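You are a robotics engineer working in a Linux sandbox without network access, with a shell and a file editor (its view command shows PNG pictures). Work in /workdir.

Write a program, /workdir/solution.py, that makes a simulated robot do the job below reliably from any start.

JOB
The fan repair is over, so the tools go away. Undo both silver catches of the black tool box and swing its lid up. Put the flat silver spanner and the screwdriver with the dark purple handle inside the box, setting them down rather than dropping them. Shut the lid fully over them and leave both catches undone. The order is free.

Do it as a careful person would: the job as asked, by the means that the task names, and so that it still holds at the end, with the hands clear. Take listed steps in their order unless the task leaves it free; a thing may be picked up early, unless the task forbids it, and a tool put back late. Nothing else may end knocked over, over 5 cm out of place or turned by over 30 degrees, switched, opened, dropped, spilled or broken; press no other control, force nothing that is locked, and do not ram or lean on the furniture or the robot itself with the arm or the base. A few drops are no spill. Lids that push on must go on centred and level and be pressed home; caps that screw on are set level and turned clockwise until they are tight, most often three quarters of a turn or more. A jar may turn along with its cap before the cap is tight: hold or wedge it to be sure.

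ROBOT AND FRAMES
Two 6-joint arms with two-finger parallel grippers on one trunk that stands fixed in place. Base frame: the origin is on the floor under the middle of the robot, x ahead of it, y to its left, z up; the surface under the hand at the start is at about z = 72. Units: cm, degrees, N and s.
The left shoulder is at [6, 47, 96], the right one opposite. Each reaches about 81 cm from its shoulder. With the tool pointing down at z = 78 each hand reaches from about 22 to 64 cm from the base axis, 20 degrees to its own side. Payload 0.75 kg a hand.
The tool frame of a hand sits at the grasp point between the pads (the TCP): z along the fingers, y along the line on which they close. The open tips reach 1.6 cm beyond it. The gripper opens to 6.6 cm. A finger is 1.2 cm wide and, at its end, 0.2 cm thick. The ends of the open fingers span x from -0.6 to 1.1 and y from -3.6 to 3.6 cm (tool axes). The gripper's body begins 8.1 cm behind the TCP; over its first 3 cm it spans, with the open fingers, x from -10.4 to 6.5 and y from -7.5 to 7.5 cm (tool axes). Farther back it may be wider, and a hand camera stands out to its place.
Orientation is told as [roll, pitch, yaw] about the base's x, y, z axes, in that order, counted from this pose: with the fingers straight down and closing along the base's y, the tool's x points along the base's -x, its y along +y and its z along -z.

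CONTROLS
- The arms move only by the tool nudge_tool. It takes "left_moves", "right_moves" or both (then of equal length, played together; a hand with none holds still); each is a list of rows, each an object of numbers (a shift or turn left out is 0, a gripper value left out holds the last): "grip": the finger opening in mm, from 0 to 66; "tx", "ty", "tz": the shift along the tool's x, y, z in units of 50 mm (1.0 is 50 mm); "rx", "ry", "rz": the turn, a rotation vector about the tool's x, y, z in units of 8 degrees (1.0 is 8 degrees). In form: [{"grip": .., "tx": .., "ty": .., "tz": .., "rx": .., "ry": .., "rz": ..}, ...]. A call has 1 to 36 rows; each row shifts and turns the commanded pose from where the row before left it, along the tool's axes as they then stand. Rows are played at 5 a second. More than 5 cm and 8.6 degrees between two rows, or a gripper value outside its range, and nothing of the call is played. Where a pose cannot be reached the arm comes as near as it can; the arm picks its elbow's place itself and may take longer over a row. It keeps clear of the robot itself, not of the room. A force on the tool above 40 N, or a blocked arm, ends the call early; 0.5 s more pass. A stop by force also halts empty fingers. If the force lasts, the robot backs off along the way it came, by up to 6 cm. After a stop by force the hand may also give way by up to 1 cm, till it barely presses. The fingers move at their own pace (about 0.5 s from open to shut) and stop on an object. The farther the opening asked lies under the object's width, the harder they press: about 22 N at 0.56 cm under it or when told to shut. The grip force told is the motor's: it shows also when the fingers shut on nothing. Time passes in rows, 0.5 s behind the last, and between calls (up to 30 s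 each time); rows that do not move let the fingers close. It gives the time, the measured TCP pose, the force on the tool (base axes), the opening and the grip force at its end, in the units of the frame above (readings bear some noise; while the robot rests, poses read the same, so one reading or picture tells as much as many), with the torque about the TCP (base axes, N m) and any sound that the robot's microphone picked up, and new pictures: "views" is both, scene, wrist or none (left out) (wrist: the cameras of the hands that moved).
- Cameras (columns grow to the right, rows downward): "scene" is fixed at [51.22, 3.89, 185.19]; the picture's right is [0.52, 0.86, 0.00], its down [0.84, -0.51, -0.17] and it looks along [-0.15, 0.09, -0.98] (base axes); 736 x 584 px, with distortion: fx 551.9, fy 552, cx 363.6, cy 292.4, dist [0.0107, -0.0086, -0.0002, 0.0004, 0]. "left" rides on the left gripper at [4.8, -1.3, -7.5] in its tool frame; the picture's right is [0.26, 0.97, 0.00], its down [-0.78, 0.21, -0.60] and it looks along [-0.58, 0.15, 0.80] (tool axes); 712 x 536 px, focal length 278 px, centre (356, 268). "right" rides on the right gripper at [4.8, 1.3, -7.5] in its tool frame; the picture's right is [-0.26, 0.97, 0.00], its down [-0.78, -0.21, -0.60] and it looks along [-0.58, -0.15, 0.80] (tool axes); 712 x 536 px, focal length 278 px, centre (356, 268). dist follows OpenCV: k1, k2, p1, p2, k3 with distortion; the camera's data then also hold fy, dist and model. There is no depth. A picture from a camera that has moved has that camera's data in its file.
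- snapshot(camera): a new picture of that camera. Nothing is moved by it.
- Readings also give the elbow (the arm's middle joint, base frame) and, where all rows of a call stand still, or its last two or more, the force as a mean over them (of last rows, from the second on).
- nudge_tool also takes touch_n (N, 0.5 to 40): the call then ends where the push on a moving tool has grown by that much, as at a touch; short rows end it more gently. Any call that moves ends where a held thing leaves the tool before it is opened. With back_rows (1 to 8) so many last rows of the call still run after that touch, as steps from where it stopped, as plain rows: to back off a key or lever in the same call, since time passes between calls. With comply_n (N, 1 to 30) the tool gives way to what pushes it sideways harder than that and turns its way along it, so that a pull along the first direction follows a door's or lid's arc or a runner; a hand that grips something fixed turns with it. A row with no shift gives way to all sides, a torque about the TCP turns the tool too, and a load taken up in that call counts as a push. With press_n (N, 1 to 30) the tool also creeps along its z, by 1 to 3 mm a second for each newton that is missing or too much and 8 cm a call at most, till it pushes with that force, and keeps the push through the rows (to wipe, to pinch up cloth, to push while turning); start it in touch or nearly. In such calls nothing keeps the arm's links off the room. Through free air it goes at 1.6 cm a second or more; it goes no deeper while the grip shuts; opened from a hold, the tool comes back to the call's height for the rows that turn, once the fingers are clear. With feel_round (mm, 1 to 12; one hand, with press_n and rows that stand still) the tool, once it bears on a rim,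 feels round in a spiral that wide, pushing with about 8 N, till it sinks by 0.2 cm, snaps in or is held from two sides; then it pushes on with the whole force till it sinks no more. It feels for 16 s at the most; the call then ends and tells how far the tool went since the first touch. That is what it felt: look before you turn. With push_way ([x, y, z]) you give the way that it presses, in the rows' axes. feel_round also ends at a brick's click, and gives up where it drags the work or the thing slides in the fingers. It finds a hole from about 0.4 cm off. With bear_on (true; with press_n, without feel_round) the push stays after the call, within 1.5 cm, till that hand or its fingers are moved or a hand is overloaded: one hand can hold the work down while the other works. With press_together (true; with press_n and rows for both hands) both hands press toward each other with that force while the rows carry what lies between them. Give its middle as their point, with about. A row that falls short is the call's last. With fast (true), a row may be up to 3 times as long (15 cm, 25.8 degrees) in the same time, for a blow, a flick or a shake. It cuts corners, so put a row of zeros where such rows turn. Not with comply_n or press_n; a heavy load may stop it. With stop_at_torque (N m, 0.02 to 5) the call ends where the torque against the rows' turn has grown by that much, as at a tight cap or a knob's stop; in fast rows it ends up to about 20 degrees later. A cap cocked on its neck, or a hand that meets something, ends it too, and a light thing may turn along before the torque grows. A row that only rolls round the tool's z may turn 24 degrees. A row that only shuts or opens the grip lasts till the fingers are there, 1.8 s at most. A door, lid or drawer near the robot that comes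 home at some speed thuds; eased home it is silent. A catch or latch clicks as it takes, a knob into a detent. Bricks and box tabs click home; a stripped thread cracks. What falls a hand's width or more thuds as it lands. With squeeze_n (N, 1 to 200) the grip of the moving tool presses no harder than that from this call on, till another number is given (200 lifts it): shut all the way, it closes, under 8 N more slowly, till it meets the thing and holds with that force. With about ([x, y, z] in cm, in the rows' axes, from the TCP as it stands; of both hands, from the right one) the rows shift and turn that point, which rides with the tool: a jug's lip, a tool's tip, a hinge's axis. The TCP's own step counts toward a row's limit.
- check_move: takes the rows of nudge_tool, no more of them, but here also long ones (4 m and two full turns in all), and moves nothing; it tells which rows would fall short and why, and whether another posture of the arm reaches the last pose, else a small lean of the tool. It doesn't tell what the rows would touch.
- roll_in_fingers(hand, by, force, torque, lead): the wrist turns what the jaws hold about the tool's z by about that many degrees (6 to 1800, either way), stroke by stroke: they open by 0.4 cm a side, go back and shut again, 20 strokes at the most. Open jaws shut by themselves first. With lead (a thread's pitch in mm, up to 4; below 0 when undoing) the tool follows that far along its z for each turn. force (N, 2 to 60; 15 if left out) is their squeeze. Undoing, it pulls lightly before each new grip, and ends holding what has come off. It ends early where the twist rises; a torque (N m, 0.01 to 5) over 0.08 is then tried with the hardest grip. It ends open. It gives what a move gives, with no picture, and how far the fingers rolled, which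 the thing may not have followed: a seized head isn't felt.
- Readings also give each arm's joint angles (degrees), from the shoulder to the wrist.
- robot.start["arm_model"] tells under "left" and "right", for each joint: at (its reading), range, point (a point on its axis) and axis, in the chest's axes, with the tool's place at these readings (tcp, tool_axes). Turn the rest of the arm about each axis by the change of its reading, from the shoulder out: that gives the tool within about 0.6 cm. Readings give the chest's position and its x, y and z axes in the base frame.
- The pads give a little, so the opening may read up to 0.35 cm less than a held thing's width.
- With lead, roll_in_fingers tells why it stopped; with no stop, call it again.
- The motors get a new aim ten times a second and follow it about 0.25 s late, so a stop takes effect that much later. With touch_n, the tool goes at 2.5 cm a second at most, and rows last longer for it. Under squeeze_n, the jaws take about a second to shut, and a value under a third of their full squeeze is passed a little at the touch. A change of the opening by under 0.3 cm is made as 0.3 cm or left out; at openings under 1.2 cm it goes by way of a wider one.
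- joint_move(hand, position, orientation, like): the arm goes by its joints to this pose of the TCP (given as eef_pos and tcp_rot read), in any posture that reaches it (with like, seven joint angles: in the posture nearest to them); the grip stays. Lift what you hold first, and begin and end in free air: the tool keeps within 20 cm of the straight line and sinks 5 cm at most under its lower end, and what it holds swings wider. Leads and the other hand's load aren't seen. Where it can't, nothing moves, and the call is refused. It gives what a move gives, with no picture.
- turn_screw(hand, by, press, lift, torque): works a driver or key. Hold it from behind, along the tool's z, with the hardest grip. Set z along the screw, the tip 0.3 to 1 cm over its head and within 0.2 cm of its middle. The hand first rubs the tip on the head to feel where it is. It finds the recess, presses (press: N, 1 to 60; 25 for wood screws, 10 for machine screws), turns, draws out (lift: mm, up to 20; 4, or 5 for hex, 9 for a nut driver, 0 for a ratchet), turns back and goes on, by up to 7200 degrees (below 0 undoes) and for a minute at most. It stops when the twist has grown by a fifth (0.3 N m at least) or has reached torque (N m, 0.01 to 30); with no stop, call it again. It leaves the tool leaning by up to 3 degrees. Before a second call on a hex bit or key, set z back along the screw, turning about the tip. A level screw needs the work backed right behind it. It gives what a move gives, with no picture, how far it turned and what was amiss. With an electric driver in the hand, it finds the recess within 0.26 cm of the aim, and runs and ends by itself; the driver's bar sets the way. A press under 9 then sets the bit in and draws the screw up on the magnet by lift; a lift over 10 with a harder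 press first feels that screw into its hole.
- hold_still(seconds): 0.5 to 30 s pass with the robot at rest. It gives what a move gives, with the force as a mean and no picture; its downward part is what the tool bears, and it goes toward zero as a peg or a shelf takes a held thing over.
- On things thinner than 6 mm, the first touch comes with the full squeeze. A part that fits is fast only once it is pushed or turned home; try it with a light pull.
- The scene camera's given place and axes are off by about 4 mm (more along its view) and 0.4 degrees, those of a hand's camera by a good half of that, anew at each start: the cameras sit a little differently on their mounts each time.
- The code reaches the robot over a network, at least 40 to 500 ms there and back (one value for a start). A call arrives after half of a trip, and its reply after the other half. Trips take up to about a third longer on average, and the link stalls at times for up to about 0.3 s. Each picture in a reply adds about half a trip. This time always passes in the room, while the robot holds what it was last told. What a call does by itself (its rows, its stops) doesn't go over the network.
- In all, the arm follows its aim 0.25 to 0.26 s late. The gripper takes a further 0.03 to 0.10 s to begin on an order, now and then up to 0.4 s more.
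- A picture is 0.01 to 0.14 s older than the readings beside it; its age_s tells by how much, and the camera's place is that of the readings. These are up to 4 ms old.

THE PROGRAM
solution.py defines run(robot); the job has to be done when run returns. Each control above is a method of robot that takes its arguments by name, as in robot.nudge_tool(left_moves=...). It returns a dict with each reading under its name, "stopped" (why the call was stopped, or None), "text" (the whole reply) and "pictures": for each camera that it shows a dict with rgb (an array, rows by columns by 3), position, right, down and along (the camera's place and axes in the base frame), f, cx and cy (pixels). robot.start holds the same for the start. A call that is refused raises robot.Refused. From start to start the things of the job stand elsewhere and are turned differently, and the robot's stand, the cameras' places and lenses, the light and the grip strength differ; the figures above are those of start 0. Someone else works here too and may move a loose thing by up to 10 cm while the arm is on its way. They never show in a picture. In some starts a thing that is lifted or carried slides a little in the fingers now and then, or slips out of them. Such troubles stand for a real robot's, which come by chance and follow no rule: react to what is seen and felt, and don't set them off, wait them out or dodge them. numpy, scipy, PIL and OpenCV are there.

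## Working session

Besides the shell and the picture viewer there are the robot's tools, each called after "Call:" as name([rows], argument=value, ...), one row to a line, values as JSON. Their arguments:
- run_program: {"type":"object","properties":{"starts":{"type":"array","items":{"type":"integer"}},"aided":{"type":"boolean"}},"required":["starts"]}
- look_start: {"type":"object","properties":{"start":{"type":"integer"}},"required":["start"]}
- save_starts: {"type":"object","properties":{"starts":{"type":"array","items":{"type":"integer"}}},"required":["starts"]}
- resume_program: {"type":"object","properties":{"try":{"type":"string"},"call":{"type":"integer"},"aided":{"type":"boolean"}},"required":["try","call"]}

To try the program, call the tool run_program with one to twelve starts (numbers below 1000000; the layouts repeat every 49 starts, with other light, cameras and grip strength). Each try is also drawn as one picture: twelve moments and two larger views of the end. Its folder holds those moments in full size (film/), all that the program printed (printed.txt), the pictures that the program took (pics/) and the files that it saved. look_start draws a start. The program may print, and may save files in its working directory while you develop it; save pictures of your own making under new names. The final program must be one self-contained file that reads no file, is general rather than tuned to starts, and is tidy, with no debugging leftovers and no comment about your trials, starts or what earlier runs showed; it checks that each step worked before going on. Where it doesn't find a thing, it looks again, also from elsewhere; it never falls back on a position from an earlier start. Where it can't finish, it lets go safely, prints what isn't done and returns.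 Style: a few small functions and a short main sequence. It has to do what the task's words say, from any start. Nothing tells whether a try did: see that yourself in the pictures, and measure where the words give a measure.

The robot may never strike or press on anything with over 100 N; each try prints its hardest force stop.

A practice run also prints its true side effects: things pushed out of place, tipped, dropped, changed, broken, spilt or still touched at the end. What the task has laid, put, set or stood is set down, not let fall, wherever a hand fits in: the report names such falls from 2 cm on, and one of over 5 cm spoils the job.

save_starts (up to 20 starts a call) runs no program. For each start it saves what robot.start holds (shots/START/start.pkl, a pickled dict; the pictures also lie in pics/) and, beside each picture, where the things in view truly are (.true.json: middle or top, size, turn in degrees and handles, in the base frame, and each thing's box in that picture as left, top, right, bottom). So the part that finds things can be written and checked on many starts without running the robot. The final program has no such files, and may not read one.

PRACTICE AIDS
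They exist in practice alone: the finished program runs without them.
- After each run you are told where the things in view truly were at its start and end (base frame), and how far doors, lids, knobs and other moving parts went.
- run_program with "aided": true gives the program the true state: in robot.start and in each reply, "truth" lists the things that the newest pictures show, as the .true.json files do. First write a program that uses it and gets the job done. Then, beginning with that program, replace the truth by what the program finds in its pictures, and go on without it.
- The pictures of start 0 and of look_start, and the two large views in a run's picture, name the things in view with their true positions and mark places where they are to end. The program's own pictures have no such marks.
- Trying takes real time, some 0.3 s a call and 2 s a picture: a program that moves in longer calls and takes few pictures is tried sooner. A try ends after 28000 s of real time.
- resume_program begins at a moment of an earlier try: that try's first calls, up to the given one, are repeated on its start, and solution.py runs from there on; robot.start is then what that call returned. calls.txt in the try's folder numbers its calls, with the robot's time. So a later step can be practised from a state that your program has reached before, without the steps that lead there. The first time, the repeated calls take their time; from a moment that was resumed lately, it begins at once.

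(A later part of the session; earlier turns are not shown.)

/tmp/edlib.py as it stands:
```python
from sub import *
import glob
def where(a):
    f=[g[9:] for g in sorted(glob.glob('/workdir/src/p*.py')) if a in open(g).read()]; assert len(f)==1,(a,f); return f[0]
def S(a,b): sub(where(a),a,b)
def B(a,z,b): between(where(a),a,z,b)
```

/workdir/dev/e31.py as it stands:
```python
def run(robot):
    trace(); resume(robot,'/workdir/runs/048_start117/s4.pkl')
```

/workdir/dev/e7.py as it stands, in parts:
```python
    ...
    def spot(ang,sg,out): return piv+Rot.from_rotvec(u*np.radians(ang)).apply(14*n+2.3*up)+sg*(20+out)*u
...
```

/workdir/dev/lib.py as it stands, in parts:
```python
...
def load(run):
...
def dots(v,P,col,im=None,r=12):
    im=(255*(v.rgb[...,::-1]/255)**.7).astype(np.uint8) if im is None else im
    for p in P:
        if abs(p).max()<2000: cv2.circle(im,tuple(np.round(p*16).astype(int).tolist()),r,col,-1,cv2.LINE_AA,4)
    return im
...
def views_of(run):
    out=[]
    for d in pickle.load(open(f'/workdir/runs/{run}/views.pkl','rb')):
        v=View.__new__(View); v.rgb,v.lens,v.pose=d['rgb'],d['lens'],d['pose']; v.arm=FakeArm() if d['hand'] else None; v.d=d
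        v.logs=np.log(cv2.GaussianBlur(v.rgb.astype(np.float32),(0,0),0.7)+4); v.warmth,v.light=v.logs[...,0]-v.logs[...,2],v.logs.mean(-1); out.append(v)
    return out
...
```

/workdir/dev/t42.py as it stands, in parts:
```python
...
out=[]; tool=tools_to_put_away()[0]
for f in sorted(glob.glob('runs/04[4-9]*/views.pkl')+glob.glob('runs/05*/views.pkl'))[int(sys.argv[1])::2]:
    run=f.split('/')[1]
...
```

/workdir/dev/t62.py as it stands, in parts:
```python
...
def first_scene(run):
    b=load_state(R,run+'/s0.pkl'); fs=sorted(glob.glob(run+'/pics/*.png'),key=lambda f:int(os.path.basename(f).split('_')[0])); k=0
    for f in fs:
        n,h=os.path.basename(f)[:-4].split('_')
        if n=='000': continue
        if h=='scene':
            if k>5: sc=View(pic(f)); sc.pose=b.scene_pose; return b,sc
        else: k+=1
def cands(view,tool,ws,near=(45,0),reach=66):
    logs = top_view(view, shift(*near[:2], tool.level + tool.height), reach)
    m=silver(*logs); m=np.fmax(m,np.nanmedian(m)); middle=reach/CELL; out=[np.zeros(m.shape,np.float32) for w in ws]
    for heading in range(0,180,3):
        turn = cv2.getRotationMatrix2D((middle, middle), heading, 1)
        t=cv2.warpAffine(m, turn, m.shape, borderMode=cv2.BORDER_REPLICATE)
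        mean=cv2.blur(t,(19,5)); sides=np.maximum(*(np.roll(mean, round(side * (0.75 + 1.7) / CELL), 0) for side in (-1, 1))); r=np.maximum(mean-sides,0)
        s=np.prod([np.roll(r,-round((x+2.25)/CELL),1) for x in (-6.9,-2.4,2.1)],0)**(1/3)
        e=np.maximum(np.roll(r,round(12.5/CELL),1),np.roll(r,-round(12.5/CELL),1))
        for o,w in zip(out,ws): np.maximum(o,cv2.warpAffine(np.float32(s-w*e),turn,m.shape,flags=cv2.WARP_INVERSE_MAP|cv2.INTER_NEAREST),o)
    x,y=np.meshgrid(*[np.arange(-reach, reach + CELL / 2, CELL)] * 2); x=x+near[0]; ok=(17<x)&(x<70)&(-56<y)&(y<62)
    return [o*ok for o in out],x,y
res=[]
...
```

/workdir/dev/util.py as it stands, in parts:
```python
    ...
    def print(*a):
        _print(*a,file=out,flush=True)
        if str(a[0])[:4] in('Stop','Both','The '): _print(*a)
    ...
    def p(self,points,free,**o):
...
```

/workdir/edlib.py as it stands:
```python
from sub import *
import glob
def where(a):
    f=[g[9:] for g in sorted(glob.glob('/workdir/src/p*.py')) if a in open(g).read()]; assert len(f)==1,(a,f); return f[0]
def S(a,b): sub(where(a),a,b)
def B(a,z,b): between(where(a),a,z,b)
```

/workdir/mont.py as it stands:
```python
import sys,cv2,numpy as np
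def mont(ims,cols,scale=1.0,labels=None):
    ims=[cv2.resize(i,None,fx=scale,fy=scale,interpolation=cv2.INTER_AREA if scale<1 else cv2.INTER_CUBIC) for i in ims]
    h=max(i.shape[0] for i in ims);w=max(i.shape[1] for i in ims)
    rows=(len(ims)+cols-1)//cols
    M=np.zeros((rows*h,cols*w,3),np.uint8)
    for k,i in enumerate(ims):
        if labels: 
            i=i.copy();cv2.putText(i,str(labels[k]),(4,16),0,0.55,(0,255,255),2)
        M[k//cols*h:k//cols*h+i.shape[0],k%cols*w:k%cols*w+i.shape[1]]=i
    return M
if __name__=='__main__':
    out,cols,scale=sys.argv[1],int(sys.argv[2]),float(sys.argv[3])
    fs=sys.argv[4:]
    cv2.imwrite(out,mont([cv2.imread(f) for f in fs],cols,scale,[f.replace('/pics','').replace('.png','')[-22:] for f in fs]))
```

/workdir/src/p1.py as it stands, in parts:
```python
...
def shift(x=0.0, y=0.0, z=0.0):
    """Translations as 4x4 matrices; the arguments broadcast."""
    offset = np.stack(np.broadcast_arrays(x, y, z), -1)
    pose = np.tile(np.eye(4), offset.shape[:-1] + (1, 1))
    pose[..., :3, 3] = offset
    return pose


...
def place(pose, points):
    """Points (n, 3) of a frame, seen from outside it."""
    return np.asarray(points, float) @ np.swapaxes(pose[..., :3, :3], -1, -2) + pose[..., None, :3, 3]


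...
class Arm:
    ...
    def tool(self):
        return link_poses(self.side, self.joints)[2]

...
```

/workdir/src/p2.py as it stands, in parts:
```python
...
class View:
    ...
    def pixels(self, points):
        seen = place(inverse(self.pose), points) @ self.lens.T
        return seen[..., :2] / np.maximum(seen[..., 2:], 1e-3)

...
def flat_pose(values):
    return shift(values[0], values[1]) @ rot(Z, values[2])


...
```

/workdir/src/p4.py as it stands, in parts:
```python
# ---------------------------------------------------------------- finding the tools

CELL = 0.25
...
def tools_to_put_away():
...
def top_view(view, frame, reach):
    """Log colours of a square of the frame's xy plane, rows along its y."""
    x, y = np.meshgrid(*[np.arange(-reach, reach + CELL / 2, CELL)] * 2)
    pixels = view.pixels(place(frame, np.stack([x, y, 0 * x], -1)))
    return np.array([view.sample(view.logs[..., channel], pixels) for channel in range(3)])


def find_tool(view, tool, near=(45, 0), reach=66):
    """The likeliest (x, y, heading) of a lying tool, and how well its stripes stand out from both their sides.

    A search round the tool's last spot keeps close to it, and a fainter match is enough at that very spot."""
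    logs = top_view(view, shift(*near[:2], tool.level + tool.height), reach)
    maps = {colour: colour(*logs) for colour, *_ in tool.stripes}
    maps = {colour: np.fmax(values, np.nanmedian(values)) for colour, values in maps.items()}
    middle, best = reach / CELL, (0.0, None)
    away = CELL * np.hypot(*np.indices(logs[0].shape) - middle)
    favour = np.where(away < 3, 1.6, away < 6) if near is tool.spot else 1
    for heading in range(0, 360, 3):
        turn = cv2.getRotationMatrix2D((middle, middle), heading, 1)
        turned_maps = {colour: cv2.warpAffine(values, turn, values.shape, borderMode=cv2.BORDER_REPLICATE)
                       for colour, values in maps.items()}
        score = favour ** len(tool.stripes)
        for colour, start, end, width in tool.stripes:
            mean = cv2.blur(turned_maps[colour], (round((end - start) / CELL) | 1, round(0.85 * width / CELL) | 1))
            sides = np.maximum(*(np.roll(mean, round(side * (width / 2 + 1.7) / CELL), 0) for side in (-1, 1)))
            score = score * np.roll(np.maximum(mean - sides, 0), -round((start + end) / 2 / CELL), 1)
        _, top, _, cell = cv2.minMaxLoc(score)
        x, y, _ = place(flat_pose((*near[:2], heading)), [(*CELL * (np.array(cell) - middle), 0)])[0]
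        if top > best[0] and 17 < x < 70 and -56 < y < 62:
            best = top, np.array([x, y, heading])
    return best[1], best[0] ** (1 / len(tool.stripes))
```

View /workdir/v/m.png

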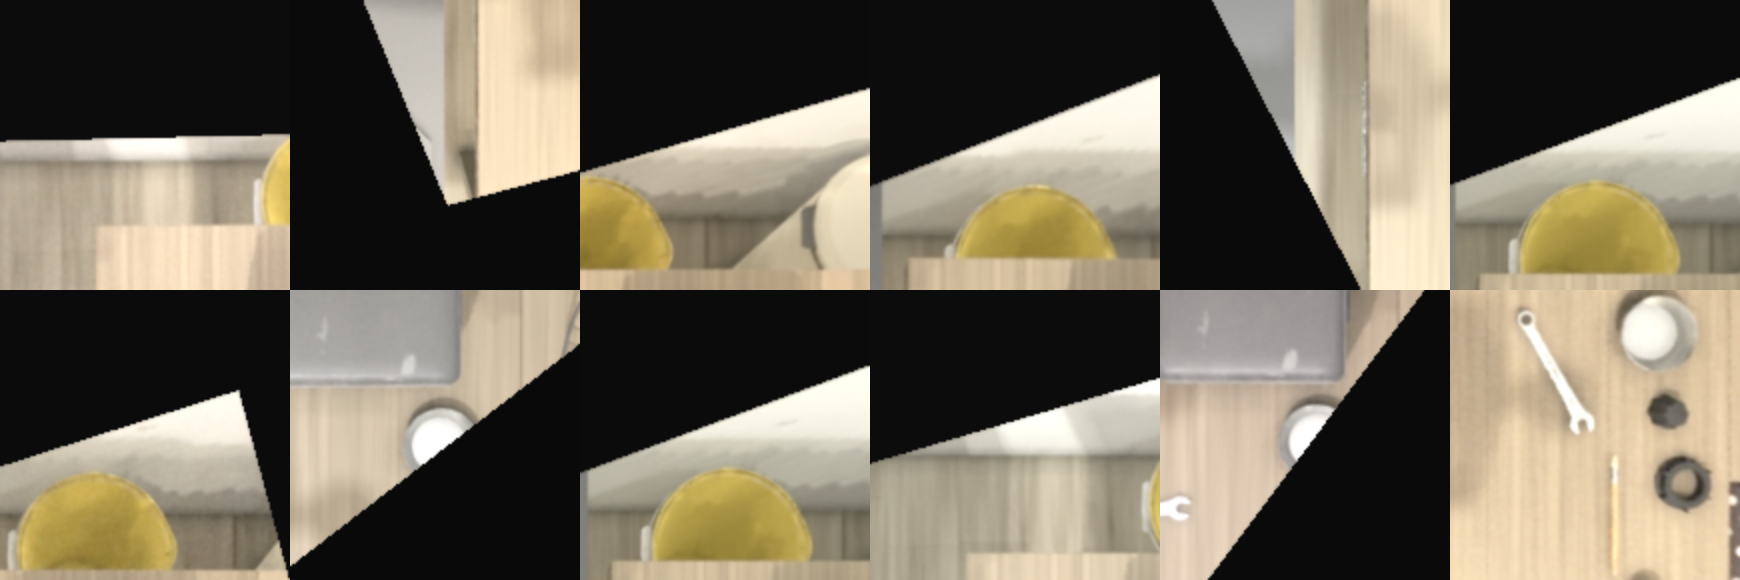

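```bash
cd /workdir; cat > /tmp/ed.py <<'EOF'
from edlib import *
S('from scipy.ndimage import map_coordinates','from scipy.ndimage import distance_transform_edt, map_coordinates')
S('''    maps = {colour: np.fmax(values, np.nanmedian(values)) for colour, values in maps.items()}
''','''    nearest_seen = tuple(distance_transform_edt(np.isnan(logs[0]), return_distances=False, return_indices=True))
    maps = {colour: np.fmax(values[nearest_seen], np.nanmedian(values)) for colour, values in maps.items()}
''')
EOF
cp -r src src_060; PYTHONPATH=/workdir python /tmp/ed.py
cat > dev/t63.py <<'EOF'
exec(open('/workdir/dev/t62.py').read().split('res=[]')[0])
new=find_tool; s=open('/workdir/src_060/p4.py').read(); exec(s[s.index('def find_tool'):s.index('# ------',s.index('def find_tool'))]); old=find_tool
runs=[r for r in sorted(glob.glob('runs/0[456]*')) if os.path.exists(r+'/s1.pkl')][int(sys.argv[1])::2]
out=[]
for run in runs:
    try: b,sc=first_scene(run)
    except Exception as e: continue
    for t in tools_to_put_away():
        a,c=old(sc,t),new(sc,t); out.append((run,'scene',t.name,a,c))
    if os.path.exists(run+'/views.pkl') and run>'runs/048':
        for i,v in enumerate([v for v in views_of(run[5:]) if v.arm][:8]):
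            for t,s in zip(tools_to_put_away(),v.d['spots']):
                if s is None: continue
                t.spot=s; p=v.pixels(np.array([[s[0],s[1],72.]]))[0]
                if abs(p[0]-356)<60 and abs(p[1]-155)<60: out.append((run,'hand%d'%i,t.name,old(v,t,t.spot,22),new(v,t,t.spot,22)))
pickle.dump(out,open(f'/tmp/t63_{sys.argv[1]}.pkl','wb'))
EOF
time (python dev/t63.py 0 & python dev/t63.py 1; wait) 2>&1 | tail -3; python - <<'EOF'
import pickle,numpy as np
np.set_printoptions(precision=2,suppress=True,linewidth=200)
r=sum((pickle.load(open(f'/tmp/t63_{i}.pkl','rb')) for i in (0,1)),[]); print(len(r))
for run,k,n,a,c in r:
    if a[0] is None or c[0] is None or np.hypot(*(a[0]-c[0])[:2])>0.6 or abs(a[1]-c[1])>0.06: print(run,k,n,a[0],round(a[1],2),c[0],round(c[1],2))
EOF
```

```text
    new=find_tool; s=open('/workdir/src_060/p4.py').read(); exec(s[s.index('def find_tool'):s.index('# ------',s.index('def find_tool'))]); old=find_tool
                                                                                            ~~~~~~~^^^^^^^^^^^^^^^^^^^^^^^^^^^^^^^^^^^^^
ValueError: substring not found
real	0m0.482s
user	0m0.783s
sys	0m0.089s
Traceback (most recent call last):
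  File "<stdin>", line 3, in <module>
  File "<stdin>", line 3, in <genexpr>
FileNotFoundError: [Errno 2] No such file or directory: '/tmp/t63_0.pkl'
```

```bash
cd /workdir; sed -i "s/s\[s.index('def find_tool'):s.index('# ------',s.index('def find_tool'))\]/s[s.index('def find_tool'):]/" dev/t63.py; tail -5 src_060/p4.py; time (python dev/t63.py 0 & python dev/t63.py 1; wait) 2>&1 | tail -3; python - <<'EOF'
import pickle,numpy as np
np.set_printoptions(precision=2,suppress=True,linewidth=200)
r=sum((pickle.load(open(f'/tmp/t63_{i}.pkl','rb')) for i in (0,1)),[]); print(len(r))
for run,k,n,a,c in r:
    if a[0] is None or c[0] is None or np.hypot(*(a[0]-c[0])[:2])>0.6 or abs(a[1]-c[1])>0.06: print(run,k,n,a[0],round(a[1],2),c[0],round(c[1],2))
EOF
```

```text
        if top > best[0] and 17 < x < 70 and -56 < y < 62:
            best = top, np.array([x, y, heading])
    return best[1], best[0] ** (1 / len(tool.stripes))


620
runs/048_start108 hand7 spanner [ 53.58 -16.42 240.  ] 0.32 [ 56.62 -10.22 252.  ] 0.64
runs/048_start120 hand7 spanner [52.11 -4.54 39.  ] 0.41 [55.38 -3.51 63.  ] 0.34
runs/048_start98 hand1 screwdriver [ 33.49  18.64 198.  ] 1.19 [ 33.49  18.64 198.  ] 1.31
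runs/049_start98 hand1 screwdriver [ 32.19  20.22 198.  ] 1.28 [ 32.42  20.3  198.  ] 1.36
runs/051_start132 hand0 screwdriver [ 30.75  11.25 270.  ] 1.37 [ 30.75  11.25 270.  ] 1.43
runs/051_start132 hand7 spanner [ 49.52  -2.54 246.  ] 1.0 [ 48.86  -3.89 249.  ] 1.0
runs/052_start173 hand7 screwdriver [ 48.78 -20.88 240.  ] 0.86 [ 49.06 -20.77 222.  ] 0.68
runs/052_start180 hand5 spanner [ 55.59  -7.79 330.  ] 0.85 [ 54.94  -7.42 330.  ] 0.88
runs/057_start48 hand3 spanner [55.43 -2.69 81.  ] 0.53 [ 55.8   -0.86 258.  ] 0.54
runs/059_start338 hand6 spanner [ 48.72 -12.48 213.  ] 0.56 [ 51.49 -12.85 162.  ] 0.44
runs/060_start366 hand5 screwdriver [ 54.34 -11.2  162.  ] 1.11 [ 54.77 -11.36 159.  ] 1.33
runs/060_start373 scene spanner [ 34.25 -45.75   0.  ] 0.71 [ 46.92  40.28 282.  ] 0.7
runs/060_start373 hand1 spanner [ 29.51 -48.46  81.  ] 0.05 [ 35.03 -51.36  72.  ] 0.06
runs/060_start373 hand2 spanner [ 32.06 -51.18  48.  ] 0.05 [ 32.79 -51.06  72.  ] 0.06
runs/060_start373 hand3 spanner [ 31.99 -51.34  48.  ] 0.05 [ 32.7  -51.37  72.  ] 0.06
runs/060_start373 hand4 spanner [ 31.99 -51.34  48.  ] 0.05 [ 32.94 -51.45  72.  ] 0.05
runs/060_start373 hand5 spanner [ 32.83 -48.31  81.  ] 0.29 [ 32.15 -43.86  93.  ] 0.27
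runs/060_start373 hand6 spanner [ 35.55 -46.67  93.  ] 0.11 [ 35.38 -43.42 273.  ] 0.12
runs/060_start373 hand7 spanner [ 35.   -51.18 141.  ] 0.05 [ 32.95 -51.37  72.  ] 0.06
runs/048_start103 hand6 spanner [ 54.52   2.06 201.  ] 0.38 [54.88 -1.49 60.  ] 0.37
runs/048_start117 hand7 spanner None 0.0 None 0.0
runs/051_start134 hand5 spanner [ 50.33   1.55 285.  ] 0.29 [ 58.     2.17 342.  ] 0.26
runs/052_start176 hand0 screwdriver [24.63 17.34 87.  ] 0.92 [24.63 17.34 87.  ] 0.99
runs/056_start43 hand5 spanner [ 57.2   -8.63 267.  ] 0.79 [ 57.22 -10.92  90.  ] 0.91
runs/057_start45 hand5 spanner [ 45.07  -9.22 345.  ] 0.59 [ 41.96  -8.29 342.  ] 0.94
runs/060_start349 hand5 spanner [ 44.14   3.21 288.  ] 0.24 [ 49.34   0.96 288.  ] 0.26
real	2m26.375s
user	4m37.072s
sys	0m3.438s
```

```bash
cd /workdir; cat > /tmp/a.py <<'EOF'
exec(open('/workdir/dev/lib.py').read())
r=sum((pickle.load(open(f'/tmp/t63_{i}.pkl','rb')) for i in (0,1)),[]); ims=[]
for run,k,n,a,c in r:
    if k=='scene' or a[0] is None or max(a[1],c[1])<.42 or np.hypot(*(a[0]-c[0])[:2])<0.6 and abs(a[1]-c[1])<.15: continue
    v=[v for v in views_of(run[5:]) if v.arm][int(k[4:])]; im=None
    for s,col in((a[0],(0,0,255)),(c[0],(0,255,0))):
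        im=dots(v,v.pixels(place(flat_pose(s),[(x,0,72.6) for x in(-7,0,7)])),col,im,50)
    ims.append(im[:360,130:580]); print(run,k,n)
ims+=[0*ims[0]]*(12-len(ims))
cv2.imwrite('v/m.png',np.vstack([np.hstack(ims[i:i+4]) for i in (0,4,8)]))
EOF
python /tmp/a.py
```

```text
runs/048_start108 hand7 spanner
runs/051_start132 hand7 spanner
runs/052_start173 hand7 screwdriver
runs/052_start180 hand5 spanner
runs/057_start48 hand3 spanner
runs/059_start338 hand6 spanner
runs/060_start366 hand5 screwdriver
runs/056_start43 hand5 spanner
runs/057_start45 hand5 spanner
```

View /workdir/v/m.png

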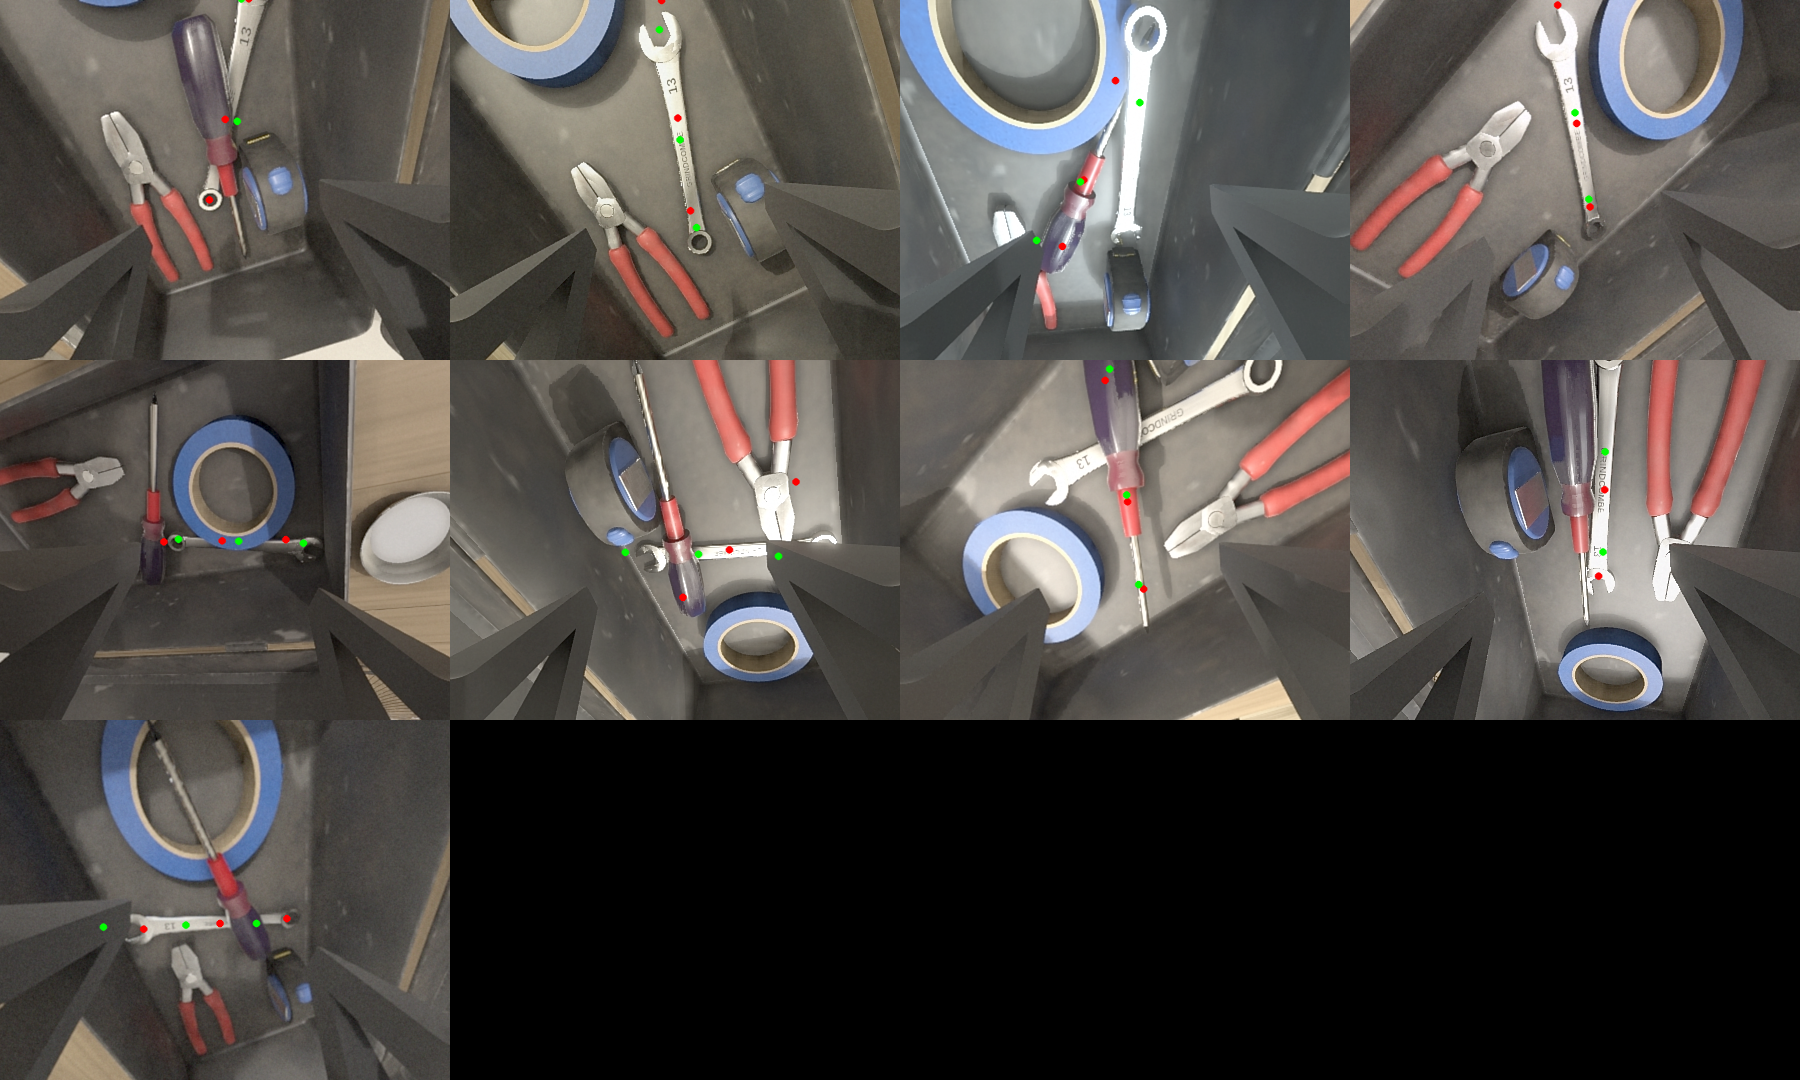

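```bash
cd /workdir; cat > /tmp/ed.py <<'EOF'
from edlib import *
B('def find_tool(view','    middle, best = reach','''def filled(values):
    """Two versions of a map, no lower than its median: what is unseen set to that median, and to the nearest seen."""
    nearest = distance_transform_edt(np.isnan(values), return_distances=False, return_indices=True)
    return np.fmax(np.dstack([values, values[tuple(nearest)]]), np.nanmedian(values))


def find_tool(view, tool, near=(45, 0), reach=66):
    """The likeliest (x, y, heading) of a lying tool, and how well its stripes stand out from both their sides.

    A search round the tool's last spot keeps close to it, and a fainter match is enough at that very spot."""
    logs = top_view(view, shift(*near[:2], tool.level + tool.height), reach)
    maps = {colour: filled(colour(*logs)) for colour, *_ in tool.stripes}
''')
S('''cv2.warpAffine(values, turn, values.shape, borderMode''','''cv2.warpAffine(values, turn, away.shape, borderMode''')
S('''            mean = cv2.blur(turned_maps[colour], (round((end - start) / CELL) | 1, round(0.85 * width / CELL) | 1))
            sides = np.maximum(*(np.roll(mean, round(side * (width / 2 + 1.7) / CELL), 0) for side in (-1, 1)))
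''','''            size = round((end - start) / CELL) | 1, round(0.85 * width / CELL) | 1
            mean, beside = cv2.split(cv2.blur(turned_maps[colour], size))
            sides = np.maximum(*(np.roll(beside, round(side * (width / 2 + 1.7) / CELL), 0) for side in (-1, 1)))
''')
EOF
PYTHONPATH=/workdir python /tmp/ed.py; sed -n '/^def filled/,$p' src/p4.py;  time (python dev/t63.py 0 & python dev/t63.py 1; wait) 2>&1 | tail -3; python - <<'EOF'
import pickle,numpy as np
np.set_printoptions(precision=2,suppress=True,linewidth=200)
r=sum((pickle.load(open(f'/tmp/t63_{i}.pkl','rb')) for i in (0,1)),[]); print(len(r))
for run,k,n,a,c in r:
    if a[0] is None or c[0] is None or np.hypot(*(a[0]-c[0])[:2])>0.6 or abs(a[1]-c[1])>0.06: print(run,k,n,a[0],round(a[1],2),c[0],round(c[1],2))
EOF
```

```text
def filled(values):
    """Two versions of a map, no lower than its median: what is unseen set to that median, and to the nearest seen."""
    nearest = distance_transform_edt(np.isnan(values), return_distances=False, return_indices=True)
    return np.fmax(np.dstack([values, values[tuple(nearest)]]), np.nanmedian(values))


def find_tool(view, tool, near=(45, 0), reach=66):
    """The likeliest (x, y, heading) of a lying tool, and how well its stripes stand out from both their sides.

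    A search round the tool's last spot keeps close to it, and a fainter match is enough at that very spot."""
    logs = top_view(view, shift(*near[:2], tool.level + tool.height), reach)
    maps = {colour: filled(colour(*logs)) for colour, *_ in tool.stripes}
    middle, best = reach / CELL, (0.0, None)
    away = CELL * np.hypot(*np.indices(logs[0].shape) - middle)
    favour = np.where(away < 3, 1.6, away < 6) if near is tool.spot else 1
    for heading in range(0, 360, 3):
        turn = cv2.getRotationMatrix2D((middle, middle), heading, 1)
        turned_maps = {colour: cv2.warpAffine(values, turn, away.shape, borderMode=cv2.BORDER_REPLICATE)
                       for colour, values in maps.items()}
        score = favour ** len(tool.stripes)
        for colour, start, end, width in tool.stripes:
            size = round((end - start) / CELL) | 1, round(0.85 * width / CELL) | 1
            mean, beside = cv2.split(cv2.blur(turned_maps[colour], size))
            sides = np.maximum(*(np.roll(beside, round(side * (width / 2 + 1.7) / CELL), 0) for side in (-1, 1)))
            score = score * np.roll(np.maximum(mean - sides, 0), -round((start + end) / 2 / CELL), 1)
        _, top, _, cell = cv2.minMaxLoc(score)
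        x, y, _ = place(flat_pose((*near[:2], heading)), [(*CELL * (np.array(cell) - middle), 0)])[0]
        if top > best[0] and 17 < x < 70 and -56 < y < 62:
            best = top, np.array([x, y, heading])
    return best[1], best[0] ** (1 / len(tool.stripes))


620
runs/048_start120 hand7 spanner [52.11 -4.54 39.  ] 0.41 [55.38 -3.51 63.  ] 0.34
runs/051_start132 hand7 spanner [ 49.52  -2.54 246.  ] 1.0 [ 48.86  -3.89 249.  ] 1.0
runs/052_start137 hand3 spanner [ 58.41   0.89 162.  ] 0.61 [ 58.65   0.82 162.  ] 0.36
runs/052_start173 hand7 screwdriver [ 48.78 -20.88 240.  ] 0.86 [ 48.15 -21.96  60.  ] 0.65
runs/059_start338 hand6 spanner [ 48.72 -12.48 213.  ] 0.56 [ 53.36 -13.43 150.  ] 0.16
runs/060_start373 scene spanner [ 34.25 -45.75   0.  ] 0.71 [ 46.92  40.28 282.  ] 0.7
runs/060_start373 hand0 spanner [ 32.85 -51.31  66.  ] 0.04 [ 31.35 -48.63 153.  ] 0.01
runs/060_start373 hand2 spanner [ 32.06 -51.18  48.  ] 0.05 [ 31.1  -48.63 153.  ] 0.01
runs/060_start373 hand3 spanner [ 31.99 -51.34  48.  ] 0.05 [ 34.48 -50.02 132.  ] 0.01
runs/060_start373 hand4 spanner [ 31.99 -51.34  48.  ] 0.05 [ 31.56 -48.77 336.  ] 0.02
runs/060_start373 hand5 spanner [ 32.83 -48.31  81.  ] 0.29 [ 32.15 -43.86  93.  ] 0.27
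runs/060_start373 hand7 spanner [ 35.   -51.18 141.  ] 0.05 [ 30.81 -49.32 177.  ] 0.01
runs/060_start379 hand3 spanner [ 58.06   1.06 162.  ] 0.53 [ 59.63   0.32 336.  ] 0.29
runs/048_start103 hand6 spanner [ 54.52   2.06 201.  ] 0.38 [54.88 -1.49 60.  ] 0.37
runs/048_start117 hand7 spanner None 0.0 None 0.0
runs/051_start134 hand5 spanner [ 50.33   1.55 285.  ] 0.29 [ 55.5    3.29 159.  ] 0.22
real	3m5.927s
user	5m56.046s
sys	0m3.714s
```

```bash
cd /workdir; cp src_060/p4.py src/p4.py; cat > /tmp/ed.py <<'EOF'
from edlib import *
S('''    A search round the tool's last spot keeps close to it, and a fainter match is enough at that very spot."""''',
'''    A search round the tool's last spot keeps close to it, and a fainter match is enough at that very spot.
    Any other search keeps off the picture's border, where every bright patch looks like a stripe."""''')
S('''    favour = np.where(away < 3, 1.6, away < 6) if near is tool.spot else 1
''','''    inward = CELL * distance_transform_edt(np.isfinite(logs[0]))
    maps["favour"] = np.float32(np.where(away < 3, 1.6, away < 6) if near is tool.spot else inward > 3)
''')
S('''        turned_maps = {colour: cv2.warpAffine(values, turn, values.shape, borderMode=cv2.BORDER_REPLICATE)
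                       for colour, values in maps.items()}
        score = favour ** len(tool.stripes)
''','''        turned_maps = {name: cv2.warpAffine(values, turn, values.shape, borderMode=cv2.BORDER_REPLICATE)
                       for name, values in maps.items()}
        score = turned_maps["favour"] ** len(tool.stripes)
''')
EOF
PYTHONPATH=/workdir python /tmp/ed.py; time (python dev/t63.py 0 & python dev/t63.py 1; wait) 2>&1 | tail -3; python - <<'EOF'
import pickle,numpy as np
np.set_printoptions(precision=2,suppress=True,linewidth=200)
r=sum((pickle.load(open(f'/tmp/t63_{i}.pkl','rb')) for i in (0,1)),[]); print(len(r))
for run,k,n,a,c in r:
    if a[0] is None or c[0] is None or np.hypot(*(a[0]-c[0])[:2])>0.6 or abs(a[1]-c[1])>0.06: print(run,k,n,a[0],round(a[1],2),c[0],round(c[1],2))
EOF
sed -i 's/    return \[o\*ok for o in out\],x,y/    return [o*ok*(CELL*distance_transform_edt(np.isfinite(logs[0]))>3) for o in out],x,y/' dev/t62.py;  (python dev/t62.py 0 & python dev/t62.py 1; wait) 2>&1 | tail -3; python - <<'EOF'
import pickle,numpy as np
np.set_printoptions(precision=2,suppress=True,linewidth=200)
r=[x for x in sum((pickle.load(open(f'/tmp/t62_{i}.pkl','rb')) for i in (0,1)),[]) if '026_' not in x[0]]
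A=np.array([x[1] for x in r]); print(A.shape)
for i in np.argsort(-A[:,0,1])[:6]: print('  ',r[i][0],A[i,0].ravel())
for i in np.argsort(A[:,0,0])[:6]: print('  ',r[i][0],A[i,0].ravel())
EOF
```

```text
620
runs/060_start373 scene spanner [ 34.25 -45.75   0.  ] 0.71 [ 46.92  40.28 282.  ] 0.7
runs/060_start373 hand3 spanner [ 31.99 -51.34  48.  ] 0.05 [ 35.03 -51.13 144.  ] 0.05
runs/048_start117 hand7 spanner None 0.0 None 0.0
runs/060_start349 hand5 spanner [ 44.14   3.21 288.  ] 0.24 [ 43.97   5.73 333.  ] 0.23
(153, 3, 4)
   runs/038_start23 [ 0.85  0.42 20.5  29.  ]
   runs/059_start338 [ 1.18  0.37 50.5  29.5 ]
   runs/034_start4 [ 0.96  0.36 31.25 21.5 ]
   runs/052_start163 [ 0.85  0.35 27.75 11.25]
   runs/045_start52 [ 1.12  0.34 17.5  39.25]
   runs/045_start56 [ 0.95  0.33 41.75 -3.  ]
   runs/060_start355 [ 0.35  0.23 20.75 43.5 ]
   runs/036_start11 [ 0.56  0.3  36.5   5.25]
   runs/039_start32 [ 0.59  0.16 51.   23.75]
   runs/043_start32 [ 0.59  0.16 51.   23.75]
   runs/057_start43 [ 0.61  0.26 57.75 18.25]
   runs/056_start43 [ 0.62  0.26 57.75 18.25]
real	2m39.657s
user	5m5.878s
sys	0m3.467s
```

```bash
cd /workdir; cat src/p*.py > solution.py; python -m py_compile solution.py; awk 'length>120' solution.py | wc -l; wc -l solution.py; python -m pyflakes solution.py 2>&1 | head; python -c "
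import random; r=random.SystemRandom(); s=[r.randrange(400,10**6) for _ in range(10)]; print(s,[x%49 for x in s])"
```

```text
0
1419 solution.py
python3.13: No module named pyflakes
[482260, 287888, 316494, 205638, 195974, 693182, 463553, 632414, 691743, 83089] [2, 13, 3, 34, 23, 28, 13, 20, 10, 34]
```

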